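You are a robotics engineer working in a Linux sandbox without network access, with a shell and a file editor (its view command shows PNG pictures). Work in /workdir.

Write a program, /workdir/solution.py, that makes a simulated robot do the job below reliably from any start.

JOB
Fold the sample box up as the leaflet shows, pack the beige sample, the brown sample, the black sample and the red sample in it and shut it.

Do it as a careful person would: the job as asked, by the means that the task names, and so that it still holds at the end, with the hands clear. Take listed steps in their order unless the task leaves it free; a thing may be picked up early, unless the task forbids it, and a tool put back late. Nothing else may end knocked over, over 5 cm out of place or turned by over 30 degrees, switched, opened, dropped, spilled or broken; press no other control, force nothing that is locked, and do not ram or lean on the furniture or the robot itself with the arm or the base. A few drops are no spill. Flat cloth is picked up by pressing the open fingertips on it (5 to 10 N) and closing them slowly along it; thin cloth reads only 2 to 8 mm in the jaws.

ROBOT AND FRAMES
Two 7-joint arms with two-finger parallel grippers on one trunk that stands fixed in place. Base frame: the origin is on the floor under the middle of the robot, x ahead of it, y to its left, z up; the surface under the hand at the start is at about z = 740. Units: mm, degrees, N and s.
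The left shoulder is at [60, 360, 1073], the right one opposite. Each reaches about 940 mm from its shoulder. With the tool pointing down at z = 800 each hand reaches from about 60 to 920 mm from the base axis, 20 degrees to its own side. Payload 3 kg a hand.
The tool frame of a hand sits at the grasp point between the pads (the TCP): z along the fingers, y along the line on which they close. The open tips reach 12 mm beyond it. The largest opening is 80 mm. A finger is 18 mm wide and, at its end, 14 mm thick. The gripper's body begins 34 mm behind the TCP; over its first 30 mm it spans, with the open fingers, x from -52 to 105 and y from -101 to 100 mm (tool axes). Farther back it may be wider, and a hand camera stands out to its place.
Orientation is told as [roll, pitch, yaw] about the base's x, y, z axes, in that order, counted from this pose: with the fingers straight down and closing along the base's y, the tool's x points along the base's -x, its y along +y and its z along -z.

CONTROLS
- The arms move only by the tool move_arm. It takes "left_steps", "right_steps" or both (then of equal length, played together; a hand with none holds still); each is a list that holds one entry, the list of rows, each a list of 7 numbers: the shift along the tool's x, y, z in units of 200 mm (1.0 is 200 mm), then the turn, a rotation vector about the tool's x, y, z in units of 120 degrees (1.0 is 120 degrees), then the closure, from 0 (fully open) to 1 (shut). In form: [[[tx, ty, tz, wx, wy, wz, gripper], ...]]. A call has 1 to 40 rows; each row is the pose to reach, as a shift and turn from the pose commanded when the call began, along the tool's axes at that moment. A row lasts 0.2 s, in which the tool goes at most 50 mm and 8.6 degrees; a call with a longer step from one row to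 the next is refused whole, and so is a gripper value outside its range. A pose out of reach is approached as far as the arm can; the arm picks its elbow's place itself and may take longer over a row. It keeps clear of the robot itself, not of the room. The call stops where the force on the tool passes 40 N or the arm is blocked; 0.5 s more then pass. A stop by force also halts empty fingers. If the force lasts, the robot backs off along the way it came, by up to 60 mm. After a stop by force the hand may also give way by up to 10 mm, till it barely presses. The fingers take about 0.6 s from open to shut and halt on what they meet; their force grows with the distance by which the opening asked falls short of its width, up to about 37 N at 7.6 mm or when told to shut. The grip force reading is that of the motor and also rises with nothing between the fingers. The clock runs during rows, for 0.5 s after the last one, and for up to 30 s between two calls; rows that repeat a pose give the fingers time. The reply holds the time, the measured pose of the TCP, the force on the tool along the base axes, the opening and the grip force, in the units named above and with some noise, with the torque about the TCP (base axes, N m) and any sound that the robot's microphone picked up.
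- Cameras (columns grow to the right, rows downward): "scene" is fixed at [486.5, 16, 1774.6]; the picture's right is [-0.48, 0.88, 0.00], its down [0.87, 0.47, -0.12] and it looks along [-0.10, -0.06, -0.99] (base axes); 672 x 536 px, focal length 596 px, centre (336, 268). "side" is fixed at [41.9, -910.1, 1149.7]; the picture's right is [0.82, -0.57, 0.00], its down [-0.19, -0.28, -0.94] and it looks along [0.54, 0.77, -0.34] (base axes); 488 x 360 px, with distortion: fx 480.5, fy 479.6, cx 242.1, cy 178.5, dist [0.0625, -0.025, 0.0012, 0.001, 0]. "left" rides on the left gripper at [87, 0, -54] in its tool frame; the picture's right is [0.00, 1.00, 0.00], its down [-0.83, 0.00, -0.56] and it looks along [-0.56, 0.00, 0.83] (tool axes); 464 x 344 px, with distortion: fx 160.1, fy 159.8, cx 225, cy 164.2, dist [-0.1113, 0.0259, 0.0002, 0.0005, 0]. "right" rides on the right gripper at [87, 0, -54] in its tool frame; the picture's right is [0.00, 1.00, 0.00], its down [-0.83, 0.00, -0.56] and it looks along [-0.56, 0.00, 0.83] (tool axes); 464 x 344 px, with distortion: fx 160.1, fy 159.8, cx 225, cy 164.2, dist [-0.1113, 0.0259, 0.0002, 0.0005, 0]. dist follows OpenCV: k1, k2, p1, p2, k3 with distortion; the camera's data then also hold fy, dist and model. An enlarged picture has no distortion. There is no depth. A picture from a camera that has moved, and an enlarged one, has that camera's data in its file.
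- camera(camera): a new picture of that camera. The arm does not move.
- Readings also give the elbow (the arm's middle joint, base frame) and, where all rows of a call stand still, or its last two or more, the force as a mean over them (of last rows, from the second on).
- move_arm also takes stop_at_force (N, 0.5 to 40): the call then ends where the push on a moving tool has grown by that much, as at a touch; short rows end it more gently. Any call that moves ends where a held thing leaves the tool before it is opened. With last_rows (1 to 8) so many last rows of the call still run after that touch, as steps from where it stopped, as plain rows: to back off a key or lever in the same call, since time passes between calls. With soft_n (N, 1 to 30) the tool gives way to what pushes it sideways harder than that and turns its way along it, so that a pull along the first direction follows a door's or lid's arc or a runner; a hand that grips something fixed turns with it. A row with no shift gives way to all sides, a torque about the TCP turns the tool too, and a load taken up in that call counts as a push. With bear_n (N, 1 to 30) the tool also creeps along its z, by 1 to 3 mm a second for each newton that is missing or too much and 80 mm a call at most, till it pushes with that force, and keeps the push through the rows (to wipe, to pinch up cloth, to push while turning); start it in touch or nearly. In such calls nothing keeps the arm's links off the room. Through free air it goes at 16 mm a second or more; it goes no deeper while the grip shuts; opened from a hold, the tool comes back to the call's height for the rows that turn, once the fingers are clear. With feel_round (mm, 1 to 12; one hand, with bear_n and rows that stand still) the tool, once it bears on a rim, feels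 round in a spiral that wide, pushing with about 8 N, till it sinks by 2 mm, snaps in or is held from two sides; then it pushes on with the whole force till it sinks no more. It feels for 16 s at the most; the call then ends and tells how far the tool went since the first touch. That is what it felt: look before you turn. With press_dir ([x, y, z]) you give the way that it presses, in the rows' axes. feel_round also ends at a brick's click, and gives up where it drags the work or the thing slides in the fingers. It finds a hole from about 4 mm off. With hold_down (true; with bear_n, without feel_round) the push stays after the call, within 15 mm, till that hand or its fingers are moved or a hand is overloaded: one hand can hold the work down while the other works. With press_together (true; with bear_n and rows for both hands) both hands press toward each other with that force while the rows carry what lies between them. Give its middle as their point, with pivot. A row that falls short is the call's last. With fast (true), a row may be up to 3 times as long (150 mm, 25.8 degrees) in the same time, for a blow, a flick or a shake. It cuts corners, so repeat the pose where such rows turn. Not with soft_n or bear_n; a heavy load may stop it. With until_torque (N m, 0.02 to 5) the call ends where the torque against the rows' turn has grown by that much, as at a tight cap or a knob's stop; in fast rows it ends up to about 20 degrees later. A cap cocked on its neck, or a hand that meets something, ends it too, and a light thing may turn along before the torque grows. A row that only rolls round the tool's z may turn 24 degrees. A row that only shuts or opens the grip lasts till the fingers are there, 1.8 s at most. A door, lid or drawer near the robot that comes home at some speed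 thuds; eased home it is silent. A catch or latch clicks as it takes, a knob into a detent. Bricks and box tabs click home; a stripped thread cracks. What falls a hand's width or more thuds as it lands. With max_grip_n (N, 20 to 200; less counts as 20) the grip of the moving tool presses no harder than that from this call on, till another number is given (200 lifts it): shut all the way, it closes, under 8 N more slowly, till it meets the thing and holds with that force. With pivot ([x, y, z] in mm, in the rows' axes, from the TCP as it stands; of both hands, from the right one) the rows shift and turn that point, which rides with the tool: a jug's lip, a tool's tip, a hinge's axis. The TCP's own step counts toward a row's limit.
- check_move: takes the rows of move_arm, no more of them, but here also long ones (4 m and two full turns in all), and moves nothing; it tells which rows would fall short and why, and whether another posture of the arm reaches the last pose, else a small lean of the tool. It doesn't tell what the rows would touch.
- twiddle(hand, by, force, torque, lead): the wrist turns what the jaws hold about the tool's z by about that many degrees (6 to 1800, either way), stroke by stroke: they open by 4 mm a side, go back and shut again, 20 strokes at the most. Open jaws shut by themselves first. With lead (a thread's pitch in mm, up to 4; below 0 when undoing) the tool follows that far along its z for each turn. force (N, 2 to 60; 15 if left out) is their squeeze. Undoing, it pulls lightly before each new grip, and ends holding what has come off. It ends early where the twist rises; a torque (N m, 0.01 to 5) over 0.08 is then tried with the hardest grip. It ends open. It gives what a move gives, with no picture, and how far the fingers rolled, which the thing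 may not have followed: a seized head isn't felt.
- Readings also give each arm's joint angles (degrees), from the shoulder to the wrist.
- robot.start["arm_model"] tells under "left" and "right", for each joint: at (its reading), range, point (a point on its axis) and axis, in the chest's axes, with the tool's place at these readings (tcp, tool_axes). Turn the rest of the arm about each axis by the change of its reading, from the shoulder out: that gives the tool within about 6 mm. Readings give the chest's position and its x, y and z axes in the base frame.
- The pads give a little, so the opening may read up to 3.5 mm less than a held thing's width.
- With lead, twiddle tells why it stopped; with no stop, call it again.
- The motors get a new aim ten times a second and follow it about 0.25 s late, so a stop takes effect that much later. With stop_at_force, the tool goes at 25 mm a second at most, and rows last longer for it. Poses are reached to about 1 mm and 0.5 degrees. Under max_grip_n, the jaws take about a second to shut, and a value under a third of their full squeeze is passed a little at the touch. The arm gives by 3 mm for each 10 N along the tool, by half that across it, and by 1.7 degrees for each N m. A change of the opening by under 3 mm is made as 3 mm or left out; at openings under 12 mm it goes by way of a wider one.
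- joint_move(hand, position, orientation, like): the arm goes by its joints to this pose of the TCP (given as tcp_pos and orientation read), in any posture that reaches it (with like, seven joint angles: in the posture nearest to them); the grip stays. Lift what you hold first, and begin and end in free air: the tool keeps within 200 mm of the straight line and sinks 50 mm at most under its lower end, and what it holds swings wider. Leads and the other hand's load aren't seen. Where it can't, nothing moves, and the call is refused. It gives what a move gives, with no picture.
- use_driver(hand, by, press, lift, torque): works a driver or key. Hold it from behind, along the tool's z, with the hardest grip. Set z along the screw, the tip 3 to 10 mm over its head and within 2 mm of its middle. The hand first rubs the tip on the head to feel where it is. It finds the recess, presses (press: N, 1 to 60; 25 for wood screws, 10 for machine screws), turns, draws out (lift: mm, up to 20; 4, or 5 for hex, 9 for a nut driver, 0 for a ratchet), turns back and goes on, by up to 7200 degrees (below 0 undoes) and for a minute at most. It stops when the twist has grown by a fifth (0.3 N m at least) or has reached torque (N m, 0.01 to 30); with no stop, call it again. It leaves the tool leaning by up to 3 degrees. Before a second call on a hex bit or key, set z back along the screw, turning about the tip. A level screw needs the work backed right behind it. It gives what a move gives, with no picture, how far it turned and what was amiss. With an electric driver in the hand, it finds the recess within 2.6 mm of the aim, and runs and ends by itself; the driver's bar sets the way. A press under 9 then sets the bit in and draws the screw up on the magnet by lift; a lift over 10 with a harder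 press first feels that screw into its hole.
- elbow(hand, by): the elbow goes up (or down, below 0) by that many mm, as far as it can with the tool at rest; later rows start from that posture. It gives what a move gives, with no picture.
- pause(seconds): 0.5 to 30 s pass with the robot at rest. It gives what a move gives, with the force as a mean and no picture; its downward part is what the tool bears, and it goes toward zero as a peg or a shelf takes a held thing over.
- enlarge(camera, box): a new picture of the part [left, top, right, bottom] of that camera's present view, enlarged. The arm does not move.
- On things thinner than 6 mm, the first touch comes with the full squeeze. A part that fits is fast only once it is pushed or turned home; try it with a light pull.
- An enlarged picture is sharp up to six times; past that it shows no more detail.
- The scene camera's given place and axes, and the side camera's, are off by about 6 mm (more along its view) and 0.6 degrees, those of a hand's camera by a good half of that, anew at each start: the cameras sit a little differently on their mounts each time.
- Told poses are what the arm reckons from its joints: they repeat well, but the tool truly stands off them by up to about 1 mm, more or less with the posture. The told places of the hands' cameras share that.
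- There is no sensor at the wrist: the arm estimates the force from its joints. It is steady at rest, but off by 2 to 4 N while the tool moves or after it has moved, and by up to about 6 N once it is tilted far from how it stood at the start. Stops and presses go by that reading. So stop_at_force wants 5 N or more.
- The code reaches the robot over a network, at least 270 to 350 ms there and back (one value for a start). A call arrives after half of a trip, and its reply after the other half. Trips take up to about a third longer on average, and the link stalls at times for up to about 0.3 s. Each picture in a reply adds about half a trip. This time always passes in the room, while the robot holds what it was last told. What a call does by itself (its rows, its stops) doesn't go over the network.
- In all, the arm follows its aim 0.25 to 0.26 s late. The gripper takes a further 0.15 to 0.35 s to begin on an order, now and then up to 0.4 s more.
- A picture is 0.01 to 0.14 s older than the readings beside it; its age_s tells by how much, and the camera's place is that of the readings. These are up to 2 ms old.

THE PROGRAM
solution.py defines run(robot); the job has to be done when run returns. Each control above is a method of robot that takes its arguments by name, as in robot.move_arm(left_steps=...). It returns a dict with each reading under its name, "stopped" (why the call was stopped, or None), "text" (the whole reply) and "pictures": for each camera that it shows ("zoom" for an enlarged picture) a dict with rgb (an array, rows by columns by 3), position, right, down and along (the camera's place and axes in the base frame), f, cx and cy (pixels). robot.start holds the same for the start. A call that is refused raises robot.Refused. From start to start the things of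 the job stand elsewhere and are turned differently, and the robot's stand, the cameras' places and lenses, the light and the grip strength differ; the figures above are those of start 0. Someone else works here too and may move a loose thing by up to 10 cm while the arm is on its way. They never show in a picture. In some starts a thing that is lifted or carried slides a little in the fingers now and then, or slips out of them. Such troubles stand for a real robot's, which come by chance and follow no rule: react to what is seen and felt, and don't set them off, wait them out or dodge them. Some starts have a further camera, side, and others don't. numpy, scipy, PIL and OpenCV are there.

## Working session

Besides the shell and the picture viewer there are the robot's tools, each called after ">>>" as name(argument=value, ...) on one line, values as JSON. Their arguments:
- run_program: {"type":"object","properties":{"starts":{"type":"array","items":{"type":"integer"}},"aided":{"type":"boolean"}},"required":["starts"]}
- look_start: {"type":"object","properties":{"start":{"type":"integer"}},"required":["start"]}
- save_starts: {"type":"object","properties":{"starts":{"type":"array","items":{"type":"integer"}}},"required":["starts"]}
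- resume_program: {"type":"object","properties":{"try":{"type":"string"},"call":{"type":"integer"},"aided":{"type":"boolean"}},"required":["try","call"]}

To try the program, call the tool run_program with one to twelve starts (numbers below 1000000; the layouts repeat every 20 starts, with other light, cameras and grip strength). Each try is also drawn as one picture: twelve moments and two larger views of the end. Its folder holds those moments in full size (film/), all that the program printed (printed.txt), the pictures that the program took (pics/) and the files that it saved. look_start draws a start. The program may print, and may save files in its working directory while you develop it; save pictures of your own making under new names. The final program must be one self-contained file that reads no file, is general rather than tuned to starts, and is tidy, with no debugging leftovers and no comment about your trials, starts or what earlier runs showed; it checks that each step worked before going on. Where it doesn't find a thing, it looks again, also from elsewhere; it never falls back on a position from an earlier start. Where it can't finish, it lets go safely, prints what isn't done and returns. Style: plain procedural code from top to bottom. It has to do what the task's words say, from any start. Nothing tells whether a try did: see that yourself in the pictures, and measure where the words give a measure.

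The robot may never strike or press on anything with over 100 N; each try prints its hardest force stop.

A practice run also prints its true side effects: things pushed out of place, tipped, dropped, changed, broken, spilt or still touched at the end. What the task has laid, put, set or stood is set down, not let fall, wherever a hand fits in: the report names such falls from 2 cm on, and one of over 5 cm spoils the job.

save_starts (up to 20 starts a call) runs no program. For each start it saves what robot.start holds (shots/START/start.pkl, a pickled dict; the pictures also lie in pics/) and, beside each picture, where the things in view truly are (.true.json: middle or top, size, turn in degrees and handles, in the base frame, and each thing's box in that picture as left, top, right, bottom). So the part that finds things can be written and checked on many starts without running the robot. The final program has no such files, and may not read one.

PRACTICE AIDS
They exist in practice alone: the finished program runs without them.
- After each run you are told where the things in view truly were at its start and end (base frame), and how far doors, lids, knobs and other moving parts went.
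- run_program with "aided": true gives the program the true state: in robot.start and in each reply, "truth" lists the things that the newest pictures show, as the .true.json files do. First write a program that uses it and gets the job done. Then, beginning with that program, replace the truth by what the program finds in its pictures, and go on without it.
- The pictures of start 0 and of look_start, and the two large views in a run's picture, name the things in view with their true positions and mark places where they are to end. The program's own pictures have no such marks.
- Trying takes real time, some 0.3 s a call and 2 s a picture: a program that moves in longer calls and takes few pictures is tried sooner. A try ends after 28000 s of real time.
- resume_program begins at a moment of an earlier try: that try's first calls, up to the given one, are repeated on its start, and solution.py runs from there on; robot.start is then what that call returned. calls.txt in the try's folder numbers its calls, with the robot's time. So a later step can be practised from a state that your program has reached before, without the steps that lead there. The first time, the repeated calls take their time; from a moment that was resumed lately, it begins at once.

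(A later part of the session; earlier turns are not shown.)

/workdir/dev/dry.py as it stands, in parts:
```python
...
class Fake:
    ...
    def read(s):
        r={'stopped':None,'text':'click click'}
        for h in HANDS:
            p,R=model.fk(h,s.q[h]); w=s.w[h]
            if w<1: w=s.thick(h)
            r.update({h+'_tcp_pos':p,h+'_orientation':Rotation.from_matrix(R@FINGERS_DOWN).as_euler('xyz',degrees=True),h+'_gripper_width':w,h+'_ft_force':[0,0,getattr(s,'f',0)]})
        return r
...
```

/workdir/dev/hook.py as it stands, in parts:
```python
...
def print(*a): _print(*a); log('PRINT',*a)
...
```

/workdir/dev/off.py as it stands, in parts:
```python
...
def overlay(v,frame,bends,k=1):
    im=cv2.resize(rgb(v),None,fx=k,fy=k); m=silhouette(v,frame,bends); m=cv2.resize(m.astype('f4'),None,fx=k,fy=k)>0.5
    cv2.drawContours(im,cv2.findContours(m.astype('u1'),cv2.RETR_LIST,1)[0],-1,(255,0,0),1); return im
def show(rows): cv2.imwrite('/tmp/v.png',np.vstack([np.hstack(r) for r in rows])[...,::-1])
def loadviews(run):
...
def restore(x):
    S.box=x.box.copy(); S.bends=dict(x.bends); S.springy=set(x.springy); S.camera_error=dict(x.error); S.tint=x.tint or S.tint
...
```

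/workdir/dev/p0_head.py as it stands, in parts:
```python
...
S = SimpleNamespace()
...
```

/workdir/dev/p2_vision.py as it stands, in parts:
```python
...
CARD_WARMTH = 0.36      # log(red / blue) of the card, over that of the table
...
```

```bash
cd /workdir && for s in 2 12 13 4; do echo "=== $s"; awk '/==== stage 3/,/==== stage 4/' runs/052_start$s/log.txt | grep -E "raise_front_wall:1036|lock_front_wall:10(57|62|68|70)|genexpr" | cut -c1-170 | head -12; done
```

```text
=== 2
[196] raise_front_wall:1036 394.8 L[46.6 166.8 52.7] F[1 5 2] w0.0 rF[1 -4 28] | fw=4 top=41 in=17 box[1.2 -1.5 -0.7] 
[203] lock_front_wall:1057 417.5 L[60. 82.2 42.3] F[-1 9 10] w69.4 rF[1 -3 28] | sF=83 efF=102 efN=106 fw=92 top=57 in=23 box[1.2 -1.6 -0.6] 
[204] <genexpr>:207 419.2 L[58.6 67.5 45.7] F[0 3 4] w43.7 rF[1 -3 28] | sF=85 efF=96 efN=95 fw=88 top=70 in=18 box[1.2 -1.6 -0.6] 
[205] <genexpr>:207 420.7 L[58.1 64.1 37.8] F[0 2 6] w43.7 rF[1 -3 28] | sF=88 fw=91 top=82 in=25 box[1.2 -1.6 -0.6] 
[206] <genexpr>:207 422.3 L[58.2 62.9 26.7] F[0 1 7] w43.7 rF[1 -3 28] | sF=90 efF=92 efN=93 top=98 in=28 box[1.2 -1.6 -0.6] 
[207] <genexpr>:207 424.2 L[51.7 66. 17.7] F[1 -3 6] w34.3 rF[1 -3 28] | efF=91 efN=91 in=46 box[1.2 -1.6 -0.6] 
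[208] <genexpr>:207 425.9 L[51.5 67.5 11.4] F[-1 -2 6] w30.4 rF[1 -3 28] | in=54 box[1.2 -1.6 -0.6] 
[209] lock_front_wall:1062 429.1 L[51.9 76.8 12.8] F[-3 3 8] w8.8 rF[1 -3 27] | sF=88 top=72 in=108 
[211] lock_front_wall:1068 433.6 L[52.1 78. 12.7] F[-14 11 36] w8.8 rF[3 -3 28] | 
[212] <genexpr>:207 434.9 L[52.8 76.5 7.1] F[0 1 4] w34.1 rF[-2 -2 5] | fw=88 top=74 in=83 box[1.6 3.9 -0.5] | 3 (left hand): passed its limit at 40 N 
[214] <genexpr>:207 437.8 L[51.5 77. 6.8] F[1 -1 4] w34.3 rF[-4 -7 28] | in=84 box[1.5 3.5 -0.4] 
[215] lock_front_wall:1070 439.8 L[52.2 77.7 74.4] F[-1 1 0] w34.1 rF[-4 -6 27] | sF=86 efF=84 efN=85 fw=52 top=54 in=61 box[1.6 4. -0.2] 
=== 12
[181] raise_front_wall:1036 377.8 L[46. 167.9 53.2] F[0 6 2] w0.0 rF[-2 -5 28] | fw=5 top=34 in=24 box[2.3 -0.6 0.2] 
[188] lock_front_wall:1057 401.9 L[59.3 80.8 40.6] F[1 6 7] w69.8 rF[2 -5 27] | efF=98 efN=101 fw=91 top=49 in=38 box[6.6 -1. -1.2] 
[189] <genexpr>:207 403.6 L[58.6 67.5 44.7] F[0 1 4] w44.3 rF[2 -5 27] | sF=84 efF=96 efN=96 top=57 in=33 box[6.6 -1. -1.2] 
[190] <genexpr>:207 405.1 L[58.1 64.1 36.9] F[0 1 4] w44.3 rF[2 -4 27] | efF=95 efN=95 in=54 box[6.6 -1. -1.2] 
[191] <genexpr>:207 406.8 L[58. 63.6 25.7] F[-1 0 4] w44.3 rF[1 -5 27] | sF=87 efF=91 efN=91 fw=88 top=67 in=66 box[6.6 -1. -1.2] 
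[192] <genexpr>:207 408.6 L[52.9 66. 16.9] F[1 -2 3] w34.7 rF[2 -5 27] | efF=89 efN=89 top=69 in=78 box[6.6 -1. -1.2] 
[193] <genexpr>:207 410.9 L[51.6 68.8 10. ] F[-1 -1 4] w29.2 rF[2 -5 27] | top=72 in=86 box[6.6 -0.6 -1.1] 
[194] lock_front_wall:1062 413.9 L[52. 76.1 10.1] F[1 0 3] w8.8 rF[2 -4 28] | fw=90 top=69 in=111 box[6.6 -1. -1.2] 
[196] lock_front_wall:1068 418.3 L[52. 78.1 10.1] F[-7 10 27] w8.8 rF[3 -4 27] | box[6.6 1.1 -1.2] 
[197] <genexpr>:207 419.8 L[51.7 75.9 7.7] F[-2 1 8] w34.0 rF[2 -4 28] | top=66 in=96 box[6.6 1.1 -1.2] 
[198] lock_front_wall:1070 421.1 L[52.7 77.8 74.3] F[-1 0 0] w34.0 rF[1 -4 28] | efF=84 efN=85 fw=52 top=39 in=65 box[6.5 1.5 -1.1] 
[218] lock_front_wall:1057 462.4 L[58.1 79.5 38.7] F[0 2 0] w69.7 rF[1 -4 28] | fw=48 box[1.3 2. 0.4] 
=== 13
[182] raise_front_wall:1036 374.2 L[46.3 166.7 52.7] F[3 5 4] w0.0 rF[0 -4 28] | fw=5 top=24 in=36 
[189] lock_front_wall:1057 397.4 L[58.8 80.6 41. ] F[2 5 9] w68.6 rF[0 -3 28] | efF=108 efN=114 fw=93 top=50 in=35 
[190] <genexpr>:207 399.0 L[58.3 68.2 44.6] F[2 3 6] w44.1 rF[0 -3 28] | sF=84 efF=97 efN=97 fw=91 top=58 in=33 
[191] <genexpr>:207 400.5 L[57.9 63.6 36.7] F[2 0 5] w44.5 rF[0 -2 28] | efF=95 efN=95 in=54 
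[192] <genexpr>:207 402.2 L[57.8 62.9 25.8] F[3 1 4] w44.1 rF[0 -3 28] | sF=86 top=62 in=69 
[193] <genexpr>:207 404.0 L[51.8 66.3 17.4] F[4 1 5] w33.9 rF[0 -3 28] | efF=90 efN=90 fw=88 top=69 in=77 
[194] <genexpr>:207 405.7 L[51.8 68.3 10.9] F[3 1 4] w29.2 rF[0 -3 28] | top=73 in=81 
[195] lock_front_wall:1062 408.8 L[51.6 77.8 9.8] F[1 5 2] w9.0 rF[0 -3 28] | sF=88 fw=90 top=69 in=111 
[197] lock_front_wall:1068 412.9 L[51.8 78.1 9.8] F[-5 15 27] w9.0 rF[1 -3 27] | 
[198] <genexpr>:207 414.4 L[51.9 74.9 7.2] F[2 1 7] w33.9 rF[0 -4 28] | top=67 in=94 
[199] lock_front_wall:1070 415.6 L[51.6 75.9 74. ] F[0 2 0] w33.9 rF[0 -3 27] | sF=86 efF=84 efN=84 fw=51 top=39 in=65 
[219] lock_front_wall:1057 455.7 L[57.3 79.8 38.4] F[1 -1 2] w69.8 rF[0 -1 28] | fw=47 box[-1.2 1.9 0.2] 
=== 4
[204] raise_front_wall:1036 441.4 L[46.4 167.3 53.3] F[3 5 4] w0.0 rF[1 -5 27] | fw=5 top=41 in=17 
[211] lock_front_wall:1057 464.3 L[59.9 80.6 41.5] F[3 5 8] w69.4 rF[2 -3 30] | sF=83 efF=98 efN=101 fw=91 top=53 in=33 
[212] <genexpr>:207 465.9 L[59.4 68.1 45.4] F[1 2 4] w43.9 rF[2 -3 29] | sF=85 efF=94 efN=94 fw=88 top=64 in=28 
[213] <genexpr>:207 467.4 L[58.9 63.4 37.7] F[1 0 6] w43.9 rF[2 -3 29] | sF=86 fw=91 top=66 in=44 
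[214] <genexpr>:207 469.1 L[58.4 63.5 26.6] F[1 -1 4] w43.9 rF[2 -4 29] | sF=89 efF=92 efN=92 top=86 
[215] <genexpr>:207 471.0 L[53.2 66.6 17.5] F[4 -2 4] w34.0 rF[2 -3 30] | efF=90 efN=90 fw=88 top=93 in=52 
[216] <genexpr>:207 472.7 L[53. 68.1 11.5] F[1 -1 4] w30.3 rF[2 -3 29] | top=97 in=56 
[217] lock_front_wall:1062 475.8 L[52.9 77.2 12.8] F[-1 4 9] w8.8 rF[3 -3 26] | fw=90 top=72 in=108 
[219] lock_front_wall:1068 480.4 L[53. 78.2 12. ] F[-6 11 35] w9.2 rF[4 -3 28] | top=78 in=103 
[220] <genexpr>:207 481.9 L[52.3 75.9 5.9] F[2 1 7] w34.3 rF[2 -3 29] | top=89 in=90 heard: click, click
[221] lock_front_wall:1070 483.1 L[51.6 76.5 72.3] F[2 1 0] w34.3 rF[2 -3 26] | 
```

```bash
cd /workdir && echo "=== 7"; tail -42 runs/052_start7/log.txt | cut -c1-200; echo "=== 5"; awk '/==== stage 2/,0' runs/052_start5/log.txt | cut -c1-200 | head -24
```

```text
=== 7
[53] take:798 98.6 L[129.6 240. 4.4] F[-1 -1 1] w65.5 | box[1.6 0.3 0. ] 
[54] park:836 103.1 L[203.9 512. 30.7] F[0 -2 1] w65.5 | box[1.7 0.2 -0. ] 
[55] park:837 105.1 L[204.5 512.4 4.9] F[0 -1 0] w65.5 | box[1.7 0.2 -0. ] 
[56] park:838 107.3 L[204.4 512.5 4.1] F[-1 -1 1] w80.0 | box[1.7 0.2 -0. ] 
[57] park:840 108.5 L[203.9 512.1 60.6] F[-1 -2 0] w80.0 | box[1.7 0.2 -0. ] 
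[58] slide_blank:863 109.9 L[204. 512.1 111.2] F[-1 -3 0] w80.0 R[124.5 -233.2 200.1] F[0 2 1] w0.0 | box[1.7 0.2 -0. ] 
[59] slide_blank:865 joint 111.6 R[-0.4 -220.4 109.6] F[0 0 1] w0.0 q[-110 64 89 158 -60 69 36] | box[1.7 0.3 0. ] 
[60] slide_blank:865 joint 114.4 L[0.4 40.7 110.4] F[-2 0 1] w80.0 q[-17 60 69 115 -48 51 74] | box[1.7 0.3 0. ] 
[61] slide_blank:865 117.0 L[0.1 40.3 110.3] F[-1 -1 0] w0.0 | box[1.7 0.3 0. ] 
[62] LOC r [408.8 -145.3 -12.4] err [-1.7 -0.3 -0. ] hits 104 0.37 hits 105 0.37
PRINT slide the blank to its place: the box was not seen clearly
[63] withdraw:269 119.3 R[115.9 -252.6 131.4] F[0 0 -2] w0.0 | box[1.6 0.4 0. ] 
[64] withdraw:269 122.2 L[-32.5 415.7 130.4] F[-1 -1 -1] w0.0 | box[1.6 0.2 0. ] 
[65] locate_from_above:511 123.8 L[-32.3 415. 300.8] F[-2 -1 -1] w0.0 | box[1.7 0.2 -0. ] 
[66] locate_from_above:512 joint 126.9 L[27.3 67.7 300.3] F[-1 -3 0] w0.0 q[-22 41 86 108 -43 74 -13] | box[1.6 0.3 0. ] 
[68] withdraw:269 130.2 L[-29.1 417.6 297.6] F[-2 -1 1] w0.0 | box[1.6 -0.5 0. ] 
[69] slide_blank:863 131.2 L[-29.2 417.8 297.6] F[-2 -2 0] w0.0 R[115.9 -253.6 130.7] F[0 1 -1] w0.0 | box[1.6 -0.5 0. ] 
[70] slide_blank:865 joint 133.0 R[-0.1 -219.8 109.8] F[1 0 0] w0.0 q[-109 64 89 158 -60 69 36] | box[1.6 -0.5 0. ] 
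[71] slide_blank:865 joint 136.6 L[-0.1 40.2 110.1] F[-2 -3 1] w0.0 q[-17 59 69 115 -48 51 74] | box[1.6 -0.4 0. ] 
[72] LOC r [407.1 -144.6 -11.9] err [-3.3 0.3 0.5] hits 132 0.47 hits 116 0.41
[73] slide_blank:872 139.0 L[0.3 39.8 14.1] F[-1 -1 -1] w0.0 R[0.3 -220.2 14.2] F[0 0 1] w0.0 | box[3.3 -0.3 -0.5] 
[74] slide_blank:873 140.4 L[0.3 40.1 6.8] F[-4 -1 9] w0.0 R[-0.2 -220.1 6.5] F[-1 -3 9] w0.0 | box[3.3 -0.3 -0.5] 
[75] slide_blank:876 142.4 L[0.4 68.6 8. ] F[-2 0 5] w0.0 R[14.9 -187.3 8.4] F[1 -1 2] w0.4 | box[11.8 23.9 1.7] | 6 (right hand): passed its limit at 40 N 
[76] slide_blank:878 144.1 L[-18.2 -56.9 108.8] F[-2 0 1] w0.0 R[-57.6 -311.4 108.3] F[0 0 0] w0.0 | box[-21.3 -100.6 -10.2] 
[77] LOC r [440. -20. 0.] err [21.3 100.6 10.2] hits 37 0.15 hits 118 0.42
PRINT slide the blank to its place: the box was not seen clearly
[78] withdraw:269 146.4 R[27.8 -397.6 131.5] F[0 0 0] w0.0 | box[-21.3 -100.6 -10.2] 
[79] withdraw:269 149.9 L[26.6 286.5 130.9] F[-2 -1 0] w0.0 | box[-21.4 -100.7 -10.1] 
[80] locate_from_above:511 151.5 L[27.4 286.6 301. ] F[-3 -1 0] w0.0 | box[-21.1 -100.7 -10.2] 
[81] locate_from_above:512 joint 154.1 L[10.4 59.3 300. ] F[-1 -1 0] w0.0 q[-52 42 103 126 -43 72 -19] | box[-21.4 -100.6 -10.1] 
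[83] withdraw:269 157.0 L[-17. 393.4 300.5] F[-2 -3 1] w0.0 | box[1.8 -0.2 -0. ] 
[84] slide_blank:863 158.8 L[-17.8 394.1 299.3] F[0 -3 0] w0.0 R[102.4 -283.8 131.2] F[-1 1 1] w0.0 | box[1.8 -0.2 -0. ] 
[85] slide_blank:865 joint 160.3 R[-0.5 -220.2 109.7] F[1 0 0] w0.0 q[-103 54 88 156 -53 60 35] | box[1.7 -0.1 0. ] 
[86] slide_blank:865 joint 164.0 L[0.6 40.1 109.8] F[-2 -2 0] w0.0 q[-21 59 70 118 -48 51 73] | box[1.6 -0.1 0.1] 
[87] LOC r [417.2 -120.5 -10.2] err [-1.6 0.1 -0.1] hits 115 0.41 hits 120 0.43
PRINT slide the blank to its place: the box was not seen clearly
[88] withdraw:269 166.3 R[102.1 -283.6 130.7] F[0 1 1] w0.0 | box[1.6 -0.1 0.1] 
[89] withdraw:269 169.7 L[-19.6 389.9 130.6] F[-1 -1 -1] w0.0 | 
[90] locate_from_above:511 171.3 L[-20.3 389.9 301. ] F[-1 -1 0] w0.0 | box[1.8 -0.2 -0. ] 
[91] locate_from_above:512 joint 174.8 L[21.8 64.9 300.3] F[0 -1 -1] w0.0 q[-28 41 89 112 -43 73 -14] | 
[93] withdraw:269 178.1 L[-16.5 393.6 300.8] F[-1 -2 1] w0.0 | box[1.9 -0.3 0. ] 
PRINT Stopped: could not slide the blank to its place. Not done: laying the blank out, folding the sides, folding the ears, locking the front wall, folding the wings and the flap, raising the back wal
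=== 5
==== stage 2 call 121
[122] LOC r [362. -24.1 0.2] err [0.2 -2.1 -0.3] hits 119 1.00
[123] fold_ear:995 246.2 R[-71.5 -144.5 113.7] F[2 -2 0] w46.4 lF[1 1 27] | box[-0.3 2.1 0.2] right hand out of reach, approached as far as the arm can: row 3 (row 3: the arm would meet the robot's bo
[124] fold_ear:997 248.4 R[-73.1 -135. 69.8] F[-1 -2 1] w46.4 lF[1 2 27] | box[-0.2 2.1 0.2] right hand out of reach, approached as far as the arm can: row 7 (row 7: joint 4 at its end (1 is at the sh
[125] fold_ear:999 251.8 R[-90.4 -102.1 67.6] F[0 -2 -1] w46.4 lF[1 2 27] | box[-0.3 2.1 0.2] 
[126] fold_ear:1000 254.5 R[-79.5 -132.8 147. ] F[-1 -1 0] w46.4 lF[1 1 26] | box[-0.3 2.1 0.2] 
[127] inspect:923 joint 256.1 R[0.3 -200.1 150.6] F[0 1 0] w46.4 q[-92 51 104 162 -64 57 -22] lF[1 2 28] | box[-0.2 2. 0.3] 
[128] LOC r [361.8 -24.2 0.2] err [0.1 -2.2 -0.3] hits 128 0.98
OUT back ear- true -10.3
PRINT fold a back ear in: the ear still stands out
[129] withdraw:269 259.4 R[107.3 -395.2 151. ] F[-2 0 -1] w46.4 lF[1 1 27] | box[-0.1 2.2 0.3] 
[130] withdraw:264 260.6 L[5. 97.8 32.2] F[0 -1 -2] w80.0 | box[-0.5 2.8 0.2] 
[131] withdraw:269 263.0 L[107.4 294.2 131.7] F[-1 -1 -2] w80.0 | box[-0.6 2.8 0.2] 
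[132] hold_down:907 joint 264.9 L[0.1 94.9 130. ] F[1 1 -1] w80.0 q[-49 49 86 144 -54 57 80] | box[-0.5 2.8 0.2] 
[133] LOC l [361.9 -21.8 0.4] err [0.6 -0.4 0. ] hits 92 0.98
[134] hold_down:909 267.4 L[-0.7 95.9 9.4] F[-2 -1 -2] w80.0 | 
[135] hold_down:911 269.2 L[-0.3 94.2 4.5] F[-3 8 27] w80.0 | 
[136] press_down:254 270.9 L[-0.2 94.2 4.5] F[-3 8 27] w80.0 | 
[137] press_down:254 272.5 L[-0.2 94.1 4.5] F[-3 0 28] w80.0 | 
[138] inspect:923 joint 275.0 R[0.1 -200.6 150.4] F[0 -1 1] w46.4 q[-91 51 104 162 -64 57 -22] lF[-3 1 28] | 
[139] LOC r [361.8 -23.8 0.1] err [0. -2.2 -0.3] hits 129 0.99
[140] fold_ear:995 277.4 R[-77. -138.3 109.5] F[0 -2 -1] w46.4 lF[-3 1 29] | box[-0.1 2.2 0.2] right hand out of reach, approached as far as the arm can: row 3 (row 3: the arm would meet the robot's b
[141] fold_ear:997 279.4 R[-75.1 -132.1 69.5] F[0 -1 0] w46.4 lF[-1 -2 28] | box[-0.1 2.2 0.2] right hand out of reach, approached as far as the arm can: row 6 (row 6: joint 4 at its end (1 is at the 
[142] fold_ear:999 282.8 R[-92.6 -99.4 67.4] F[0 -1 0] w46.4 lF[-1 -2 27] | box[-0.1 2.2 0.2] 
```

```bash
cd /workdir && for s in 4 19; do echo "=== $s"; awk '/==== stage 7/,0' runs/052_start$s/log.txt | cut -c1-200 | head -24; done; awk '/==== stage 4/,/==== stage 6/' runs/052_start4/log.txt | grep -E "raise_back|stand_back|BEND" | cut -c1-180
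```

```text
=== 4
==== stage 7 call 403
[404] shut_lid:1213 joint 884.3 L[-0.3 59.4 190.4] F[1 -1 1] w73.4 q[-38 44 79 120 -52 61 -23] | box[-2.8 -2.7 0.8] 
[405] shut_lid:1213 886.0 L[0.1 59.7 190.2] F[1 -1 0] w0.0 | box[-2.8 -2.7 0.8] 
[406] LOC l [522. -14.6 -0.3] err [0.7 0.3 -0.4] hits 119 0.84
[407] shut_lid:1215 889.2 L[-0.8 83. 56.2] F[1 -1 2] w0.0 | 
[408] shut_lid:1216 891.7 L[0.2 82.6 49.6] F[0 0 14] w0.0 | 
[409] stand_back_wall:1126 joint 893.1 R[0.1 -327.2 133.9] F[0 -1 -1] w0.0 q[-97 76 79 138 -49 51 -69] | 
[410] stand_back_wall:1127 895.2 R[-0.4 -262.6 108.3] F[1 -2 0] w0.0 | 
[411] stand_back_wall:1128 901.6 R[-0.2 -124.8 48.5] F[2 -2 1] w0.0 | bw=30 lid=71 
[412] stand_back_wall:1129 904.1 R[1.1 -101.2 61.1] F[0 -1 -1] w0.0 | bw=51 lid=68 box[0. 2.6 0.3] | 8 (left hand): passed its limit at 40 N 
PRINT shut the lid: stopped in row 8 (left hand): the force on the tool passed its limit at 40 N (the readings are from after the stop); the commanded pose is now the measured one
[413] withdraw:264 905.4 R[1. -126.5 91.2] F[2 -1 -3] w0.0 | bw=29 lid=62 wF=86 box[0. 2.6 0.3] 
[414] withdraw:269 908.5 R[1.7 -397.9 232.7] F[1 -2 -2] w0.0 | bw=21 box[0.2 2.2 0.5] 
[415] withdraw:264 909.7 L[0.2 106.4 81.7] F[1 -2 1] w0.0 | box[0.2 2.2 0.5] 
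[416] withdraw:269 913.1 L[-0.1 277.1 232.1] F[1 -2 1] w0.0 | lid=51 box[0. 2.6 0.3] 
[417] shut_lid:1213 joint 915.9 L[0.9 59. 189.5] F[1 1 1] w0.0 q[-37 45 79 120 -52 62 -22] | box[0.4 2.2 0.6] 
[418] LOC l [522.4 -12. 0.1] err [0.1 0.4 -0.2] hits 117 0.82
[419] shut_lid:1215 919.9 L[-0.1 83.1 57.2] F[2 -1 1] w0.0 | 
[420] shut_lid:1216 922.4 L[-0.8 82.9 49.4] F[-2 -1 14] w0.0 | 
[421] stand_back_wall:1126 joint 923.8 R[0.3 -327. 134.3] F[0 -1 0] w0.0 q[-96 76 79 138 -49 51 -69] | 
[422] stand_back_wall:1127 925.7 R[-0.4 -262.7 107.1] F[0 -2 -1] w0.0 | 
[423] stand_back_wall:1128 932.2 R[-0.4 -124.8 48.7] F[2 -3 1] w0.0 | bw=34 lid=67 
[424] stand_back_wall:1129 935.1 R[1. -88.2 63.8] F[0 -16 6] w0.0 | bw=67 lid=56 box[0.6 4. -0.1] 
[425] shut_lid:1218 938.4 R[5. -44.4 87.1] F[2 -2 2] w0.0 | ebF=99 top=87 in=92 bw=84 lid=47 wF=80 box[3.6 15. -0.1] | 12 (right hand): passed its limit at 46 N 
=== 19
==== stage 7 call 411
[412] shut_lid:1213 joint 867.7 L[-0.5 59.9 190. ] F[0 -2 0] w73.4 q[-20 51 63 94 -48 67 -37] | 
[413] shut_lid:1213 869.7 L[-0.4 60.1 189.9] F[0 -2 0] w0.0 | 
[414] LOC l [649.4 -23.7 -1.4] err [-2. -1.3 0.3] hits 138 0.97
[415] shut_lid:1215 872.9 L[0. 82.9 57. ] F[0 0 -1] w0.0 | box[2. 1.3 -0.3] 
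[416] shut_lid:1216 875.4 L[1.1 82.2 49.9] F[-3 0 13] w0.0 | box[2.2 1.1 -0.2] 
[417] stand_back_wall:1126 joint 876.9 R[-0.4 -327. 134.6] F[0 2 3] w0.0 q[-79 76 77 116 -43 54 -73] | box[2.2 1.1 -0.2] 
[418] stand_back_wall:1127 878.8 R[-0.2 -263.2 107.3] F[-1 2 2] w0.0 | box[2.2 1.1 -0.2] 
[419] stand_back_wall:1128 886.1 R[0.6 -124.2 48.4] F[0 3 3] w0.0 | ebF=88 ebN=88 bw=69 lid=6 box[2.6 0.7 -0.6] 
[420] stand_back_wall:1129 889.0 R[1. -84.2 61.2] F[0 -4 1] w0.0 | ebF=90 ebN=90 bw=91 lid=11 box[2.6 0.7 -0.6] 
[421] shut_lid:1218 892.3 R[0.9 -27.4 79.3] F[-1 -2 3] w0.0 | lid=61 box[3.6 1.7 -0.6] 
[422] shut_lid:1219 894.3 L[0.6 113.3 76.1] F[0 -2 0] w0.0 | box[3.6 2.7 -0.6] 
[423] shut_lid:1220 895.6 R[1.4 -20.4 75.3] F[0 1 5] w0.0 | lid=65 box[3.6 6.7 -0.6] 
[424] shut_lid:1221 898.6 L[0.6 68.9 71.8] F[1 1 -1] w0.0 | flap=120 box[3.6 6.7 -0.6] 
[425] shut_lid:1222 900.9 L[0.8 72. 53.1] F[3 3 -3] w0.0 R[2.4 -15.6 66.5] F[-1 -7 14] w0.0 | lid=75 flap=127 box[4.6 8.7 -0.6] 
[426] shut_lid:1223 903.8 L[0.4 157.8 86.5] F[1 0 0] w0.0 | lid=80 flap=96 box[4. 10. -0.3] 
[427] shut_lid:1224 906.5 R[1. -6.9 50.2] F[-1 2 5] w0.0 | lid=92 box[4.2 12.1 -0.3] | 8 (right hand): touch
[428] shut_lid:1226 pause 915.3 lF[0 -2 0] rF[-1 1 5] | box[4.8 11.7 0.1] 
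[429] shut_lid:1227 917.0 R[1. -8.3 79. ] F[0 2 1] w0.0 | box[4.7 11.7 0.1] 
[430] shut_lid:1228 918.8 R[0.1 -62.1 198.2] F[3 1 2] w0.0 | flap=88 box[4.7 11.7 0.1] 
[431] shut_lid:1230 pause 924.8 lF[-1 -3 -1] rF[2 1 2] | box[4.7 11.7 0.1] 
[432] shut_lid:1231 926.9 L[0.3 169.8 130.5] F[1 -1 -1] w0.0 | box[4.6 11.7 -0.6] 
[433] LOC l [653.1 -14.6 -1.4] err [-0.9 -2.6 0.6] hits 91 1.00
BEND lid 88.0 true 92.6
[289] raise_back_wall:1141 joint 638.3 L[40.2 50.1 130.1] F[2 0 2] w0.0 q[-34 56 71 116 -59 52 -23] | box[-2.1 5.7 0. ] 
[290] raise_back_wall:1141 639.8 L[40.1 50.3 130. ] F[0 0 0] w29.9 | box[-2.1 5.7 0. ] 
[292] raise_back_wall:1145 642.7 L[87.1 49.3 32.4] F[2 -1 3] w29.9 | 
[293] raise_back_wall:1146 644.3 L[87.1 49.2 32.5] F[2 -1 3] w2.7 | 
[294] raise_back_wall:1150 joint 647.3 R[0.3 -315.7 105.7] F[1 -1 -1] w0.0 q[-86 58 77 140 -59 46 -145] | 
[295] raise_back_wall:1150 648.8 R[0.4 -315.6 105.7] F[1 0 -1] w40.1 | 
[296] raise_back_wall:1151 650.8 R[0.1 -286.1 13. ] F[-1 0 1] w40.1 | 
[297] raise_back_wall:1152 652.5 R[-0.2 -285.6 13.8] F[0 2 2] w2.7 | flap=72 
[298] raise_back_wall:1156 658.5 R[0.4 -124.7 201.9] F[3 -2 -2] w2.7 | lid=57 flap=49 
[299] raise_back_wall:1157 662.0 R[0.3 -268.8 81.1] F[2 -1 2] w2.7 | lid=18 flap=74 
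[300] raise_back_wall:1158 663.7 R[0.1 -269. 80.3] F[2 -1 1] w50.0 | 
[301] raise_back_wall:1159 666.8 R[-0.3 -329.8 150.8] F[2 2 -2] w0.0 | 
[302] stand_back_wall:1126 joint 669.0 R[0.4 -327.2 133.7] F[1 -1 0] w0.0 q[-97 76 79 138 -49 51 -70] | 
[303] stand_back_wall:1127 670.9 R[0.2 -310.8 47.3] F[1 -1 0] w0.0 | 
[304] stand_back_wall:1128 678.9 R[0. -124.9 48. ] F[0 0 -1] w0.0 | ebF=86 ebN=87 bw=6 lid=96 box[-0.6 2.1 -0.7] 
[305] stand_back_wall:1129 681.7 R[0.3 -84. 60.6] F[0 -5 -1] w0.0 | ebF=164 bw=46 lid=95 wF=103 wN=104 box[-0.6 2.6 -0.8] 
[306] raise_back_wall:1161 pause 687.6 lF[2 3 1] rF[0 -5 -1] | box[-0.8 2.7 -1.1] 
[307] raise_back_wall:1162 695.0 R[-0.5 -337.7 145.8] F[0 0 -3] w0.0 | ebF=97 bw=22 
[308] raise_back_wall:1164 696.4 L[86.9 49.8 32.2] F[1 -2 2] w29.6 | 
[309] raise_back_wall:1165 697.7 L[86.4 50. 99.8] F[2 1 2] w29.6 | wF=89 
[310] raise_back_wall:1166 699.8 L[-0.8 40.7 170. ] F[3 0 0] w79.6 | ebN=96 
BEND back wall 48.0 true 21.4
```

```bash
cd /workdir
cat > /tmp/a.py <<'E'
exec(open('/workdir/dev/off.py').read())
V=loadviews('052_start7')
X=[x for x in V if x.n in (62,72,87,77)]
ims=[]
for x in X:
    restore(x); im=overlay(x.view,x.true,x.bends,1)
    w=np.clip((x.view.warmth-S.tint[x.hand][1])/CARD_WARMTH*128+64,0,255).astype('u1')
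    ims.append([im,np.dstack([w]*3)])
show(ims[:3])
print(S.tint,S.camera_error)
E
python3 /tmp/a.py; cat dev/dry.py; cat dev/model.py | head -95
```

```text
{'left': array([-0.15, -0.09], dtype=float32), 'right': array([-0.09, -0.01], dtype=float32)} {'left': array([ 2.43,  1.08, -5.64,  0.09,  0.34,  0.4 ]), 'right': array([ 3.58, -2.93, -1.73, -0.3 , -0.33, -0.44])}
# kinematic dry run of the job with a fake robot
import sys; sys.path.insert(0,'/workdir/dev')
import kin,model,traceback
src=''.join(open(f'/workdir/dev/{n}.py').read() for n in ('p0_head','p1_motion','p2_vision','p2b_things','p3_job'))
exec(compile(src,'main','exec'))
np.set_printoptions(precision=0,suppress=True,linewidth=200)
class Refused(Exception): pass
class Fake:
    Refused=Refused
    def __init__(s):
        s.q={'left':np.array([20.6,-1.5,5.7,133.4,.2,48,26.3]),'right':np.array([5,5.8,1.1,116.7,-.1,57.4,6.2])}; s.w={h:80. for h in HANDS}; s.worst={}; s.start=s.read(); s.t=0; s.held=None
    def read(s):
        r={'stopped':None,'text':'click click'}
        for h in HANDS:
            p,R=model.fk(h,s.q[h]); w=s.w[h]
            if w<1: w=s.thick(h)
            r.update({h+'_tcp_pos':p,h+'_orientation':Rotation.from_matrix(R@FINGERS_DOWN).as_euler('xyz',degrees=True),h+'_gripper_width':w,h+'_ft_force':[0,0,getattr(s,'f',0)]})
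        return r
    def thick(s,h):
        n=[f.name for f in traceback.extract_stack()]
        return 9 if 'lock_front_wall' in n and S.aim[h][0][2]<790 else 2.6 if 'raise_back_wall' in n else 65 if 'pack' in n else 0
    def note(s,err=0,hs=HANDS):
        st=[f for f in traceback.extract_stack() if f.filename=='main' and f.name not in('move','play','move_both','feel','settle','set_opening','swing','wait','<lambda>','lower','carry','press_down','touch_table')][-1]
        c=model.clearance(s.q['left'],s.q['right'],s.w['left'],s.w['right']); k=(st.name,st.lineno); W=s.worst.setdefault(k,{})
        def keep(n,v,x):
            if n not in W or v<W[n][0]: W[n]=(v,x)
        keep('gap',c[0],c[1]); keep('err',-err,'')
        for h in hs:
            keep('lim',kin.margin(s.q[h][None])[0],(h[0],s.q[h].round())); keep('q6',abs(s.q[h][5]),h[0])
            Sp=model.spheres(h,s.q[h]); Sp=Sp[Sp[:,4]>2]; keep('trunk',(np.hypot(Sp[:,0],np.maximum(np.abs(Sp[:,1])-100,0))-Sp[:,3]-130).min(),h[0])
    def move_arm(s,**kw):
        hs=[h for h in HANDS if h+'_steps' in kw]; base={h:S.aim[h] for h in hs}; s.f=0
        for i in range(len(kw[hs[0]+'_steps'][0])):
            err=0
            for h in hs:
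                row=np.array(kw[h+'_steps'][0][i]); p=base[h][0]+base[h][1]@row[:3]*200; R=base[h][1]@turn(row[3:6],120)
                q,e=kin.ik(h,p,R,s.q[h][None],it=8); s.q[h]=q[0]; s.w[h]=80*(1-row[6]); err=max(err,e[0])
            if i%2==0 or i==len(kw[hs[0]+'_steps'][0])-1: s.note(err,hs)
            s.t+=.2
        s.t+=.9; return s.read()
    def joint_move(s,hand,position,orientation,like):
        R=Rotation.from_euler('xyz',orientation,degrees=True).as_matrix()@FINGERS_DOWN
        Q,e=kin.postures(hand,np.array(position),R,np.arange(-60,91,3.)); Q2,e2=kin.ik(hand,np.array(position),R,np.array([like]),it=60); Q=np.vstack([Q,Q2]); e=np.r_[e,e2]
        d=np.linalg.norm(Q-like,axis=1)+1000*np.maximum(e-1,0); i=d.argmin(); s.q[hand]=Q[i]; s.note(e[i],[hand]); s.t+=2.5; return s.read()
    def pause(s,seconds): s.f=10; s.t+=seconds; return s.read()
def locate(hand): return None
def look(hand): return None
_n=[0]
def still_out(v,name,*a):
    if a: _n[0]+=1; return _n[0]%2==1
    return False
def likeliest_bend(v,n,a): return 41 if n=='back wall' else 92
def see_samples(*a): return set(COLOURS)
def look_for_samples(*a): pass
def report(F,tag):
    for k,W in F.worst.items():
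        o=[f'{n}={W[n][0]:.0f} {W[n][1]}' for n,lim in (('gap',6),('err',-2),('lim',3),('q6',8)) if W[n][0]<lim]
        if o: print(tag,k,*o)
def job(x,first=1,last=7,y=WORK_Y,yaw=0):
    F=Fake(); begin(F); S.box=np.array([x,y,yaw],float); S.work=S.box.copy(); S.to_leaflet=S.to_edge=np.full(MAP.shape[:2],500.)
    S.samples={c:np.array(p,float) for c,p in zip(COLOURS,((480,280,10),(600,290,50),(700,300,100),(550,390,140)))}
    for n,step in STEPS[first:last+1]:
        try: step()
        except (GiveUp,Hitch) as e: print('gave up',e)
    report(F,x); return F
if __name__=='__main__':
    for x in map(int,sys.argv[1:]): print(job(x).t)
import numpy as np
from scipy.spatial.transform import Rotation as Rot
# Franka chain in the right arm's convention; the left arm is its mirror image
RANGE=np.array([[-164,164],[-99,99],[-164,164],[6,174],[-164,164],[-33,179],[-209,119.]])
DH=[(0,0,0),(0,0,-90),(0,316,90),(82.5,0,90),(-82.5,384,-90),(0,0,90),(88,0,90)]
M=np.diag([1,-1,1.])
def frames(q):
    f=np.radians([q[0],q[1],q[2],-q[3],q[4],180-q[5],q[6]+45])
    T=np.eye(4); T[:3,3]=[60,-360,1073]; out=[]
    for (a,d,al),t in zip(DH,f):
        ca,sa,c,s=np.cos(np.radians(al)),np.sin(np.radians(al)),np.cos(t),np.sin(t)
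        T=T@np.array([[c,-s,0,a],[s*ca,c*ca,-sa,-d*sa],[s*sa,c*sa,ca,d*ca],[0,0,0,1]]); out.append(T)
    E=np.eye(4); E[:3,:3]=Rot.from_euler('z',135,degrees=True).as_matrix(); E[2,3]=207
    out.append(T@E); return out
SG=np.array([1,1,1,-1,1,-1,1])
def fk(h,q):
    T=frames(q)[-1]; p,R=T[:3,3],T[:3,:3]
    return (p,R) if h=='right' else (M@p,M@R@M)
def ik(h,p,R,q,bias=0.15,it=40,rest=None):
    if h=='left': p,R=M@p,M@R@M
    q=np.array(q,float)
    for k in range(it):
        F=frames(q); T=F[-1]
        e=np.r_[(p-T[:3,3])/300,Rot.from_matrix(R@T[:3,:3].T).as_rotvec()]
        J=np.array([np.r_[np.cross(f[:3,2],T[:3,3]-f[:3,3])/300,f[:3,2]]*s for f,s in zip(F[:7],SG)]).T
        Ji=J.T@np.linalg.inv(J@J.T+1e-4*np.eye(6))
        dq=Ji@e
        if k<3 and bias:
            g=np.zeros(7); g[2]=-np.radians(q[2]-(q[0] if rest is None else rest)*0.4); g[4]=-0.3*np.radians(q[4])
            dq+=(np.eye(7)-Ji@J)@g*bias
        n=np.abs(dq).max()
        if n>0.2: dq*=0.2/n
        q=np.clip(q+np.degrees(dq),RANGE[:,0],RANGE[:,1])
        if k>=3 and np.linalg.norm(e)<3e-4: break
    return q,np.linalg.norm(e[:3])*300,np.degrees(np.linalg.norm(e[3:]))
def cap(a,b,r,n=None):
    a,b=np.array(a,float),np.array(b,float); n=n or max(2,int(np.linalg.norm(b-a)/(0.5*r))+1)
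    return [np.r_[a+(b-a)*t,r] for t in np.linspace(0,1,n)]
LINK={0:cap([0,0,-190],[0,0,0],65),1:cap([0,0,-65],[0,0,65],62)+cap([0,0,0],[0,-190,0],60),2:cap([0,0,-120],[0,0,-70],60)+cap([0,0,-70],[82,55,0],58),
 3:cap([0,0,-55],[0,0,55],58)+cap([0,0,55],[-82,70,0],58)+cap([-82,70,0],[-82,120,0],58),
 4:cap([0,0,-260],[0,20,-200],58)+cap([0,55,-190],[0,95,-60],36)+cap([0,70,0],[0,82,0],52),
 5:cap([0,0,-5],[0,0,10],50)+cap([0,0,8],[88,10,0],48)+cap([88,-15,0],[88,45,0],46),
 6:cap([0,0,60],[0,0,80],45)}
LINK={k:np.array(v) for k,v in LINK.items()}
def handboxes(w):
    B=[([-21,-101,-44],[21,101,-34]),([-28,-103,-80],[28,103,-44]),([-32,-103,-126],[32,103,-80]),([-28,-100,-155],[28,100,-126]),([-52,-16,-92],[-26,16,-53]),([68,-16,-73],[106,16,-34]),([55,-6,-90],[80,6,-62]),([28,-6,-112],[58,6,-80])]
    for s in (1,-1):
        for lo,hi in (([-9,0,-6],[9,14,12]),([-10,7,-14],[10,20,-6]),([-10.5,10,-34],[10.5,26,-14])):
            y=sorted([s*(w/2+lo[1]),s*(w/2+hi[1])]); B.append(([lo[0],y[0],lo[2]],[hi[0],y[1],hi[2]]))
    return np.array(B,float)
_c={}
def handpts(w,step=12):
    k=(round(w/4),step)
    if k not in _c:
        P=[]
        for lo,hi in handboxes(w):
            g=np.stack(np.meshgrid(*[np.linspace(a,b,max(2,int((b-a)/step)+1)) for a,b in zip(lo,hi)]),-1).reshape(-1,3)
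            P.append(g[((g==lo)|(g==hi)).any(1)])
        _c[k]=np.vstack(P)
    return _c[k]
def spheres(h,q):
    F=frames(q); S=np.vstack([np.c_[v[:,:3]@F[k][:3,:3].T+F[k][:3,3],v[:,3],np.full(len(v),k+1)] for k,v in LINK.items()])
    if h=='left': S[:,1]*=-1
    return S
def boxdist(P,p,R,B):
    L=(P-p)@R; d=np.maximum(B[None,:,0]-L[:,None],L[:,None]-B[None,:,1])
    return np.linalg.norm(np.maximum(d,0),axis=2)+np.minimum(d.max(2),0)
def clearance(ql,qr,wl,wr):
    A,B=spheres('left',ql),spheres('right',qr); pl,Rl=fk('left',ql); pr,Rr=fk('right',qr)
    D=np.linalg.norm(A[:,None,:3]-B[None,:,:3],axis=2)-A[:,None,3]-B[None,:,3]; i,j=np.unravel_index(D.argmin(),D.shape)
    c=[(D.min(),f'L{A[i,4]:.0f}-R{B[j,4]:.0f}')]
    D=boxdist(A[:,:3],pr,Rr,handboxes(wr)).min(1)-A[:,3]; c.append((D.min(),f'L{A[D.argmin(),4]:.0f}-Rhand'))
    D=boxdist(B[:,:3],pl,Rl,handboxes(wl)).min(1)-B[:,3]; c.append((D.min(),f'Lhand-R{B[D.argmin(),4]:.0f}'))
    if np.linalg.norm(pl-pr)<330:
        D=boxdist(handpts(wl)@Rl.T+pl,pr,Rr,handboxes(wr)); c.append((D.min(),f'Lhand-Rhand{np.unravel_index(D.argmin(),D.shape)[1]}'))
    return min(c)
if __name__=='__main__':
    import pickle
    np.set_printoptions(precision=2,suppress=True)
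    for i in (0,5):
        d=pickle.load(open(f'/workdir/shots/{i}/start.pkl','rb'))
        for h in ('left','right'): print(fk(h,d['arm_model'][h]['at']),d[h+'_tcp_pos'])
    from lib import *
    setbox([467,-171],-21)
    for X,z in ((66,15),(60,54),(80,25),(143,0)):
        l=P([-40,0,6],rot('y',-20),60); r=P([X,0,z],rot('z',180),40)
        ql,qr=[30,0,10,130,0,50,30],[10,0,5,130,0,50,-130]
        for k in range(8): ql=ik('left',l[0],l[1],ql)[0]; qr=ik('right',r[0],r[1],qr)[0]
        print(X,z,ql,qr,clearance(ql,qr,60,40))
```

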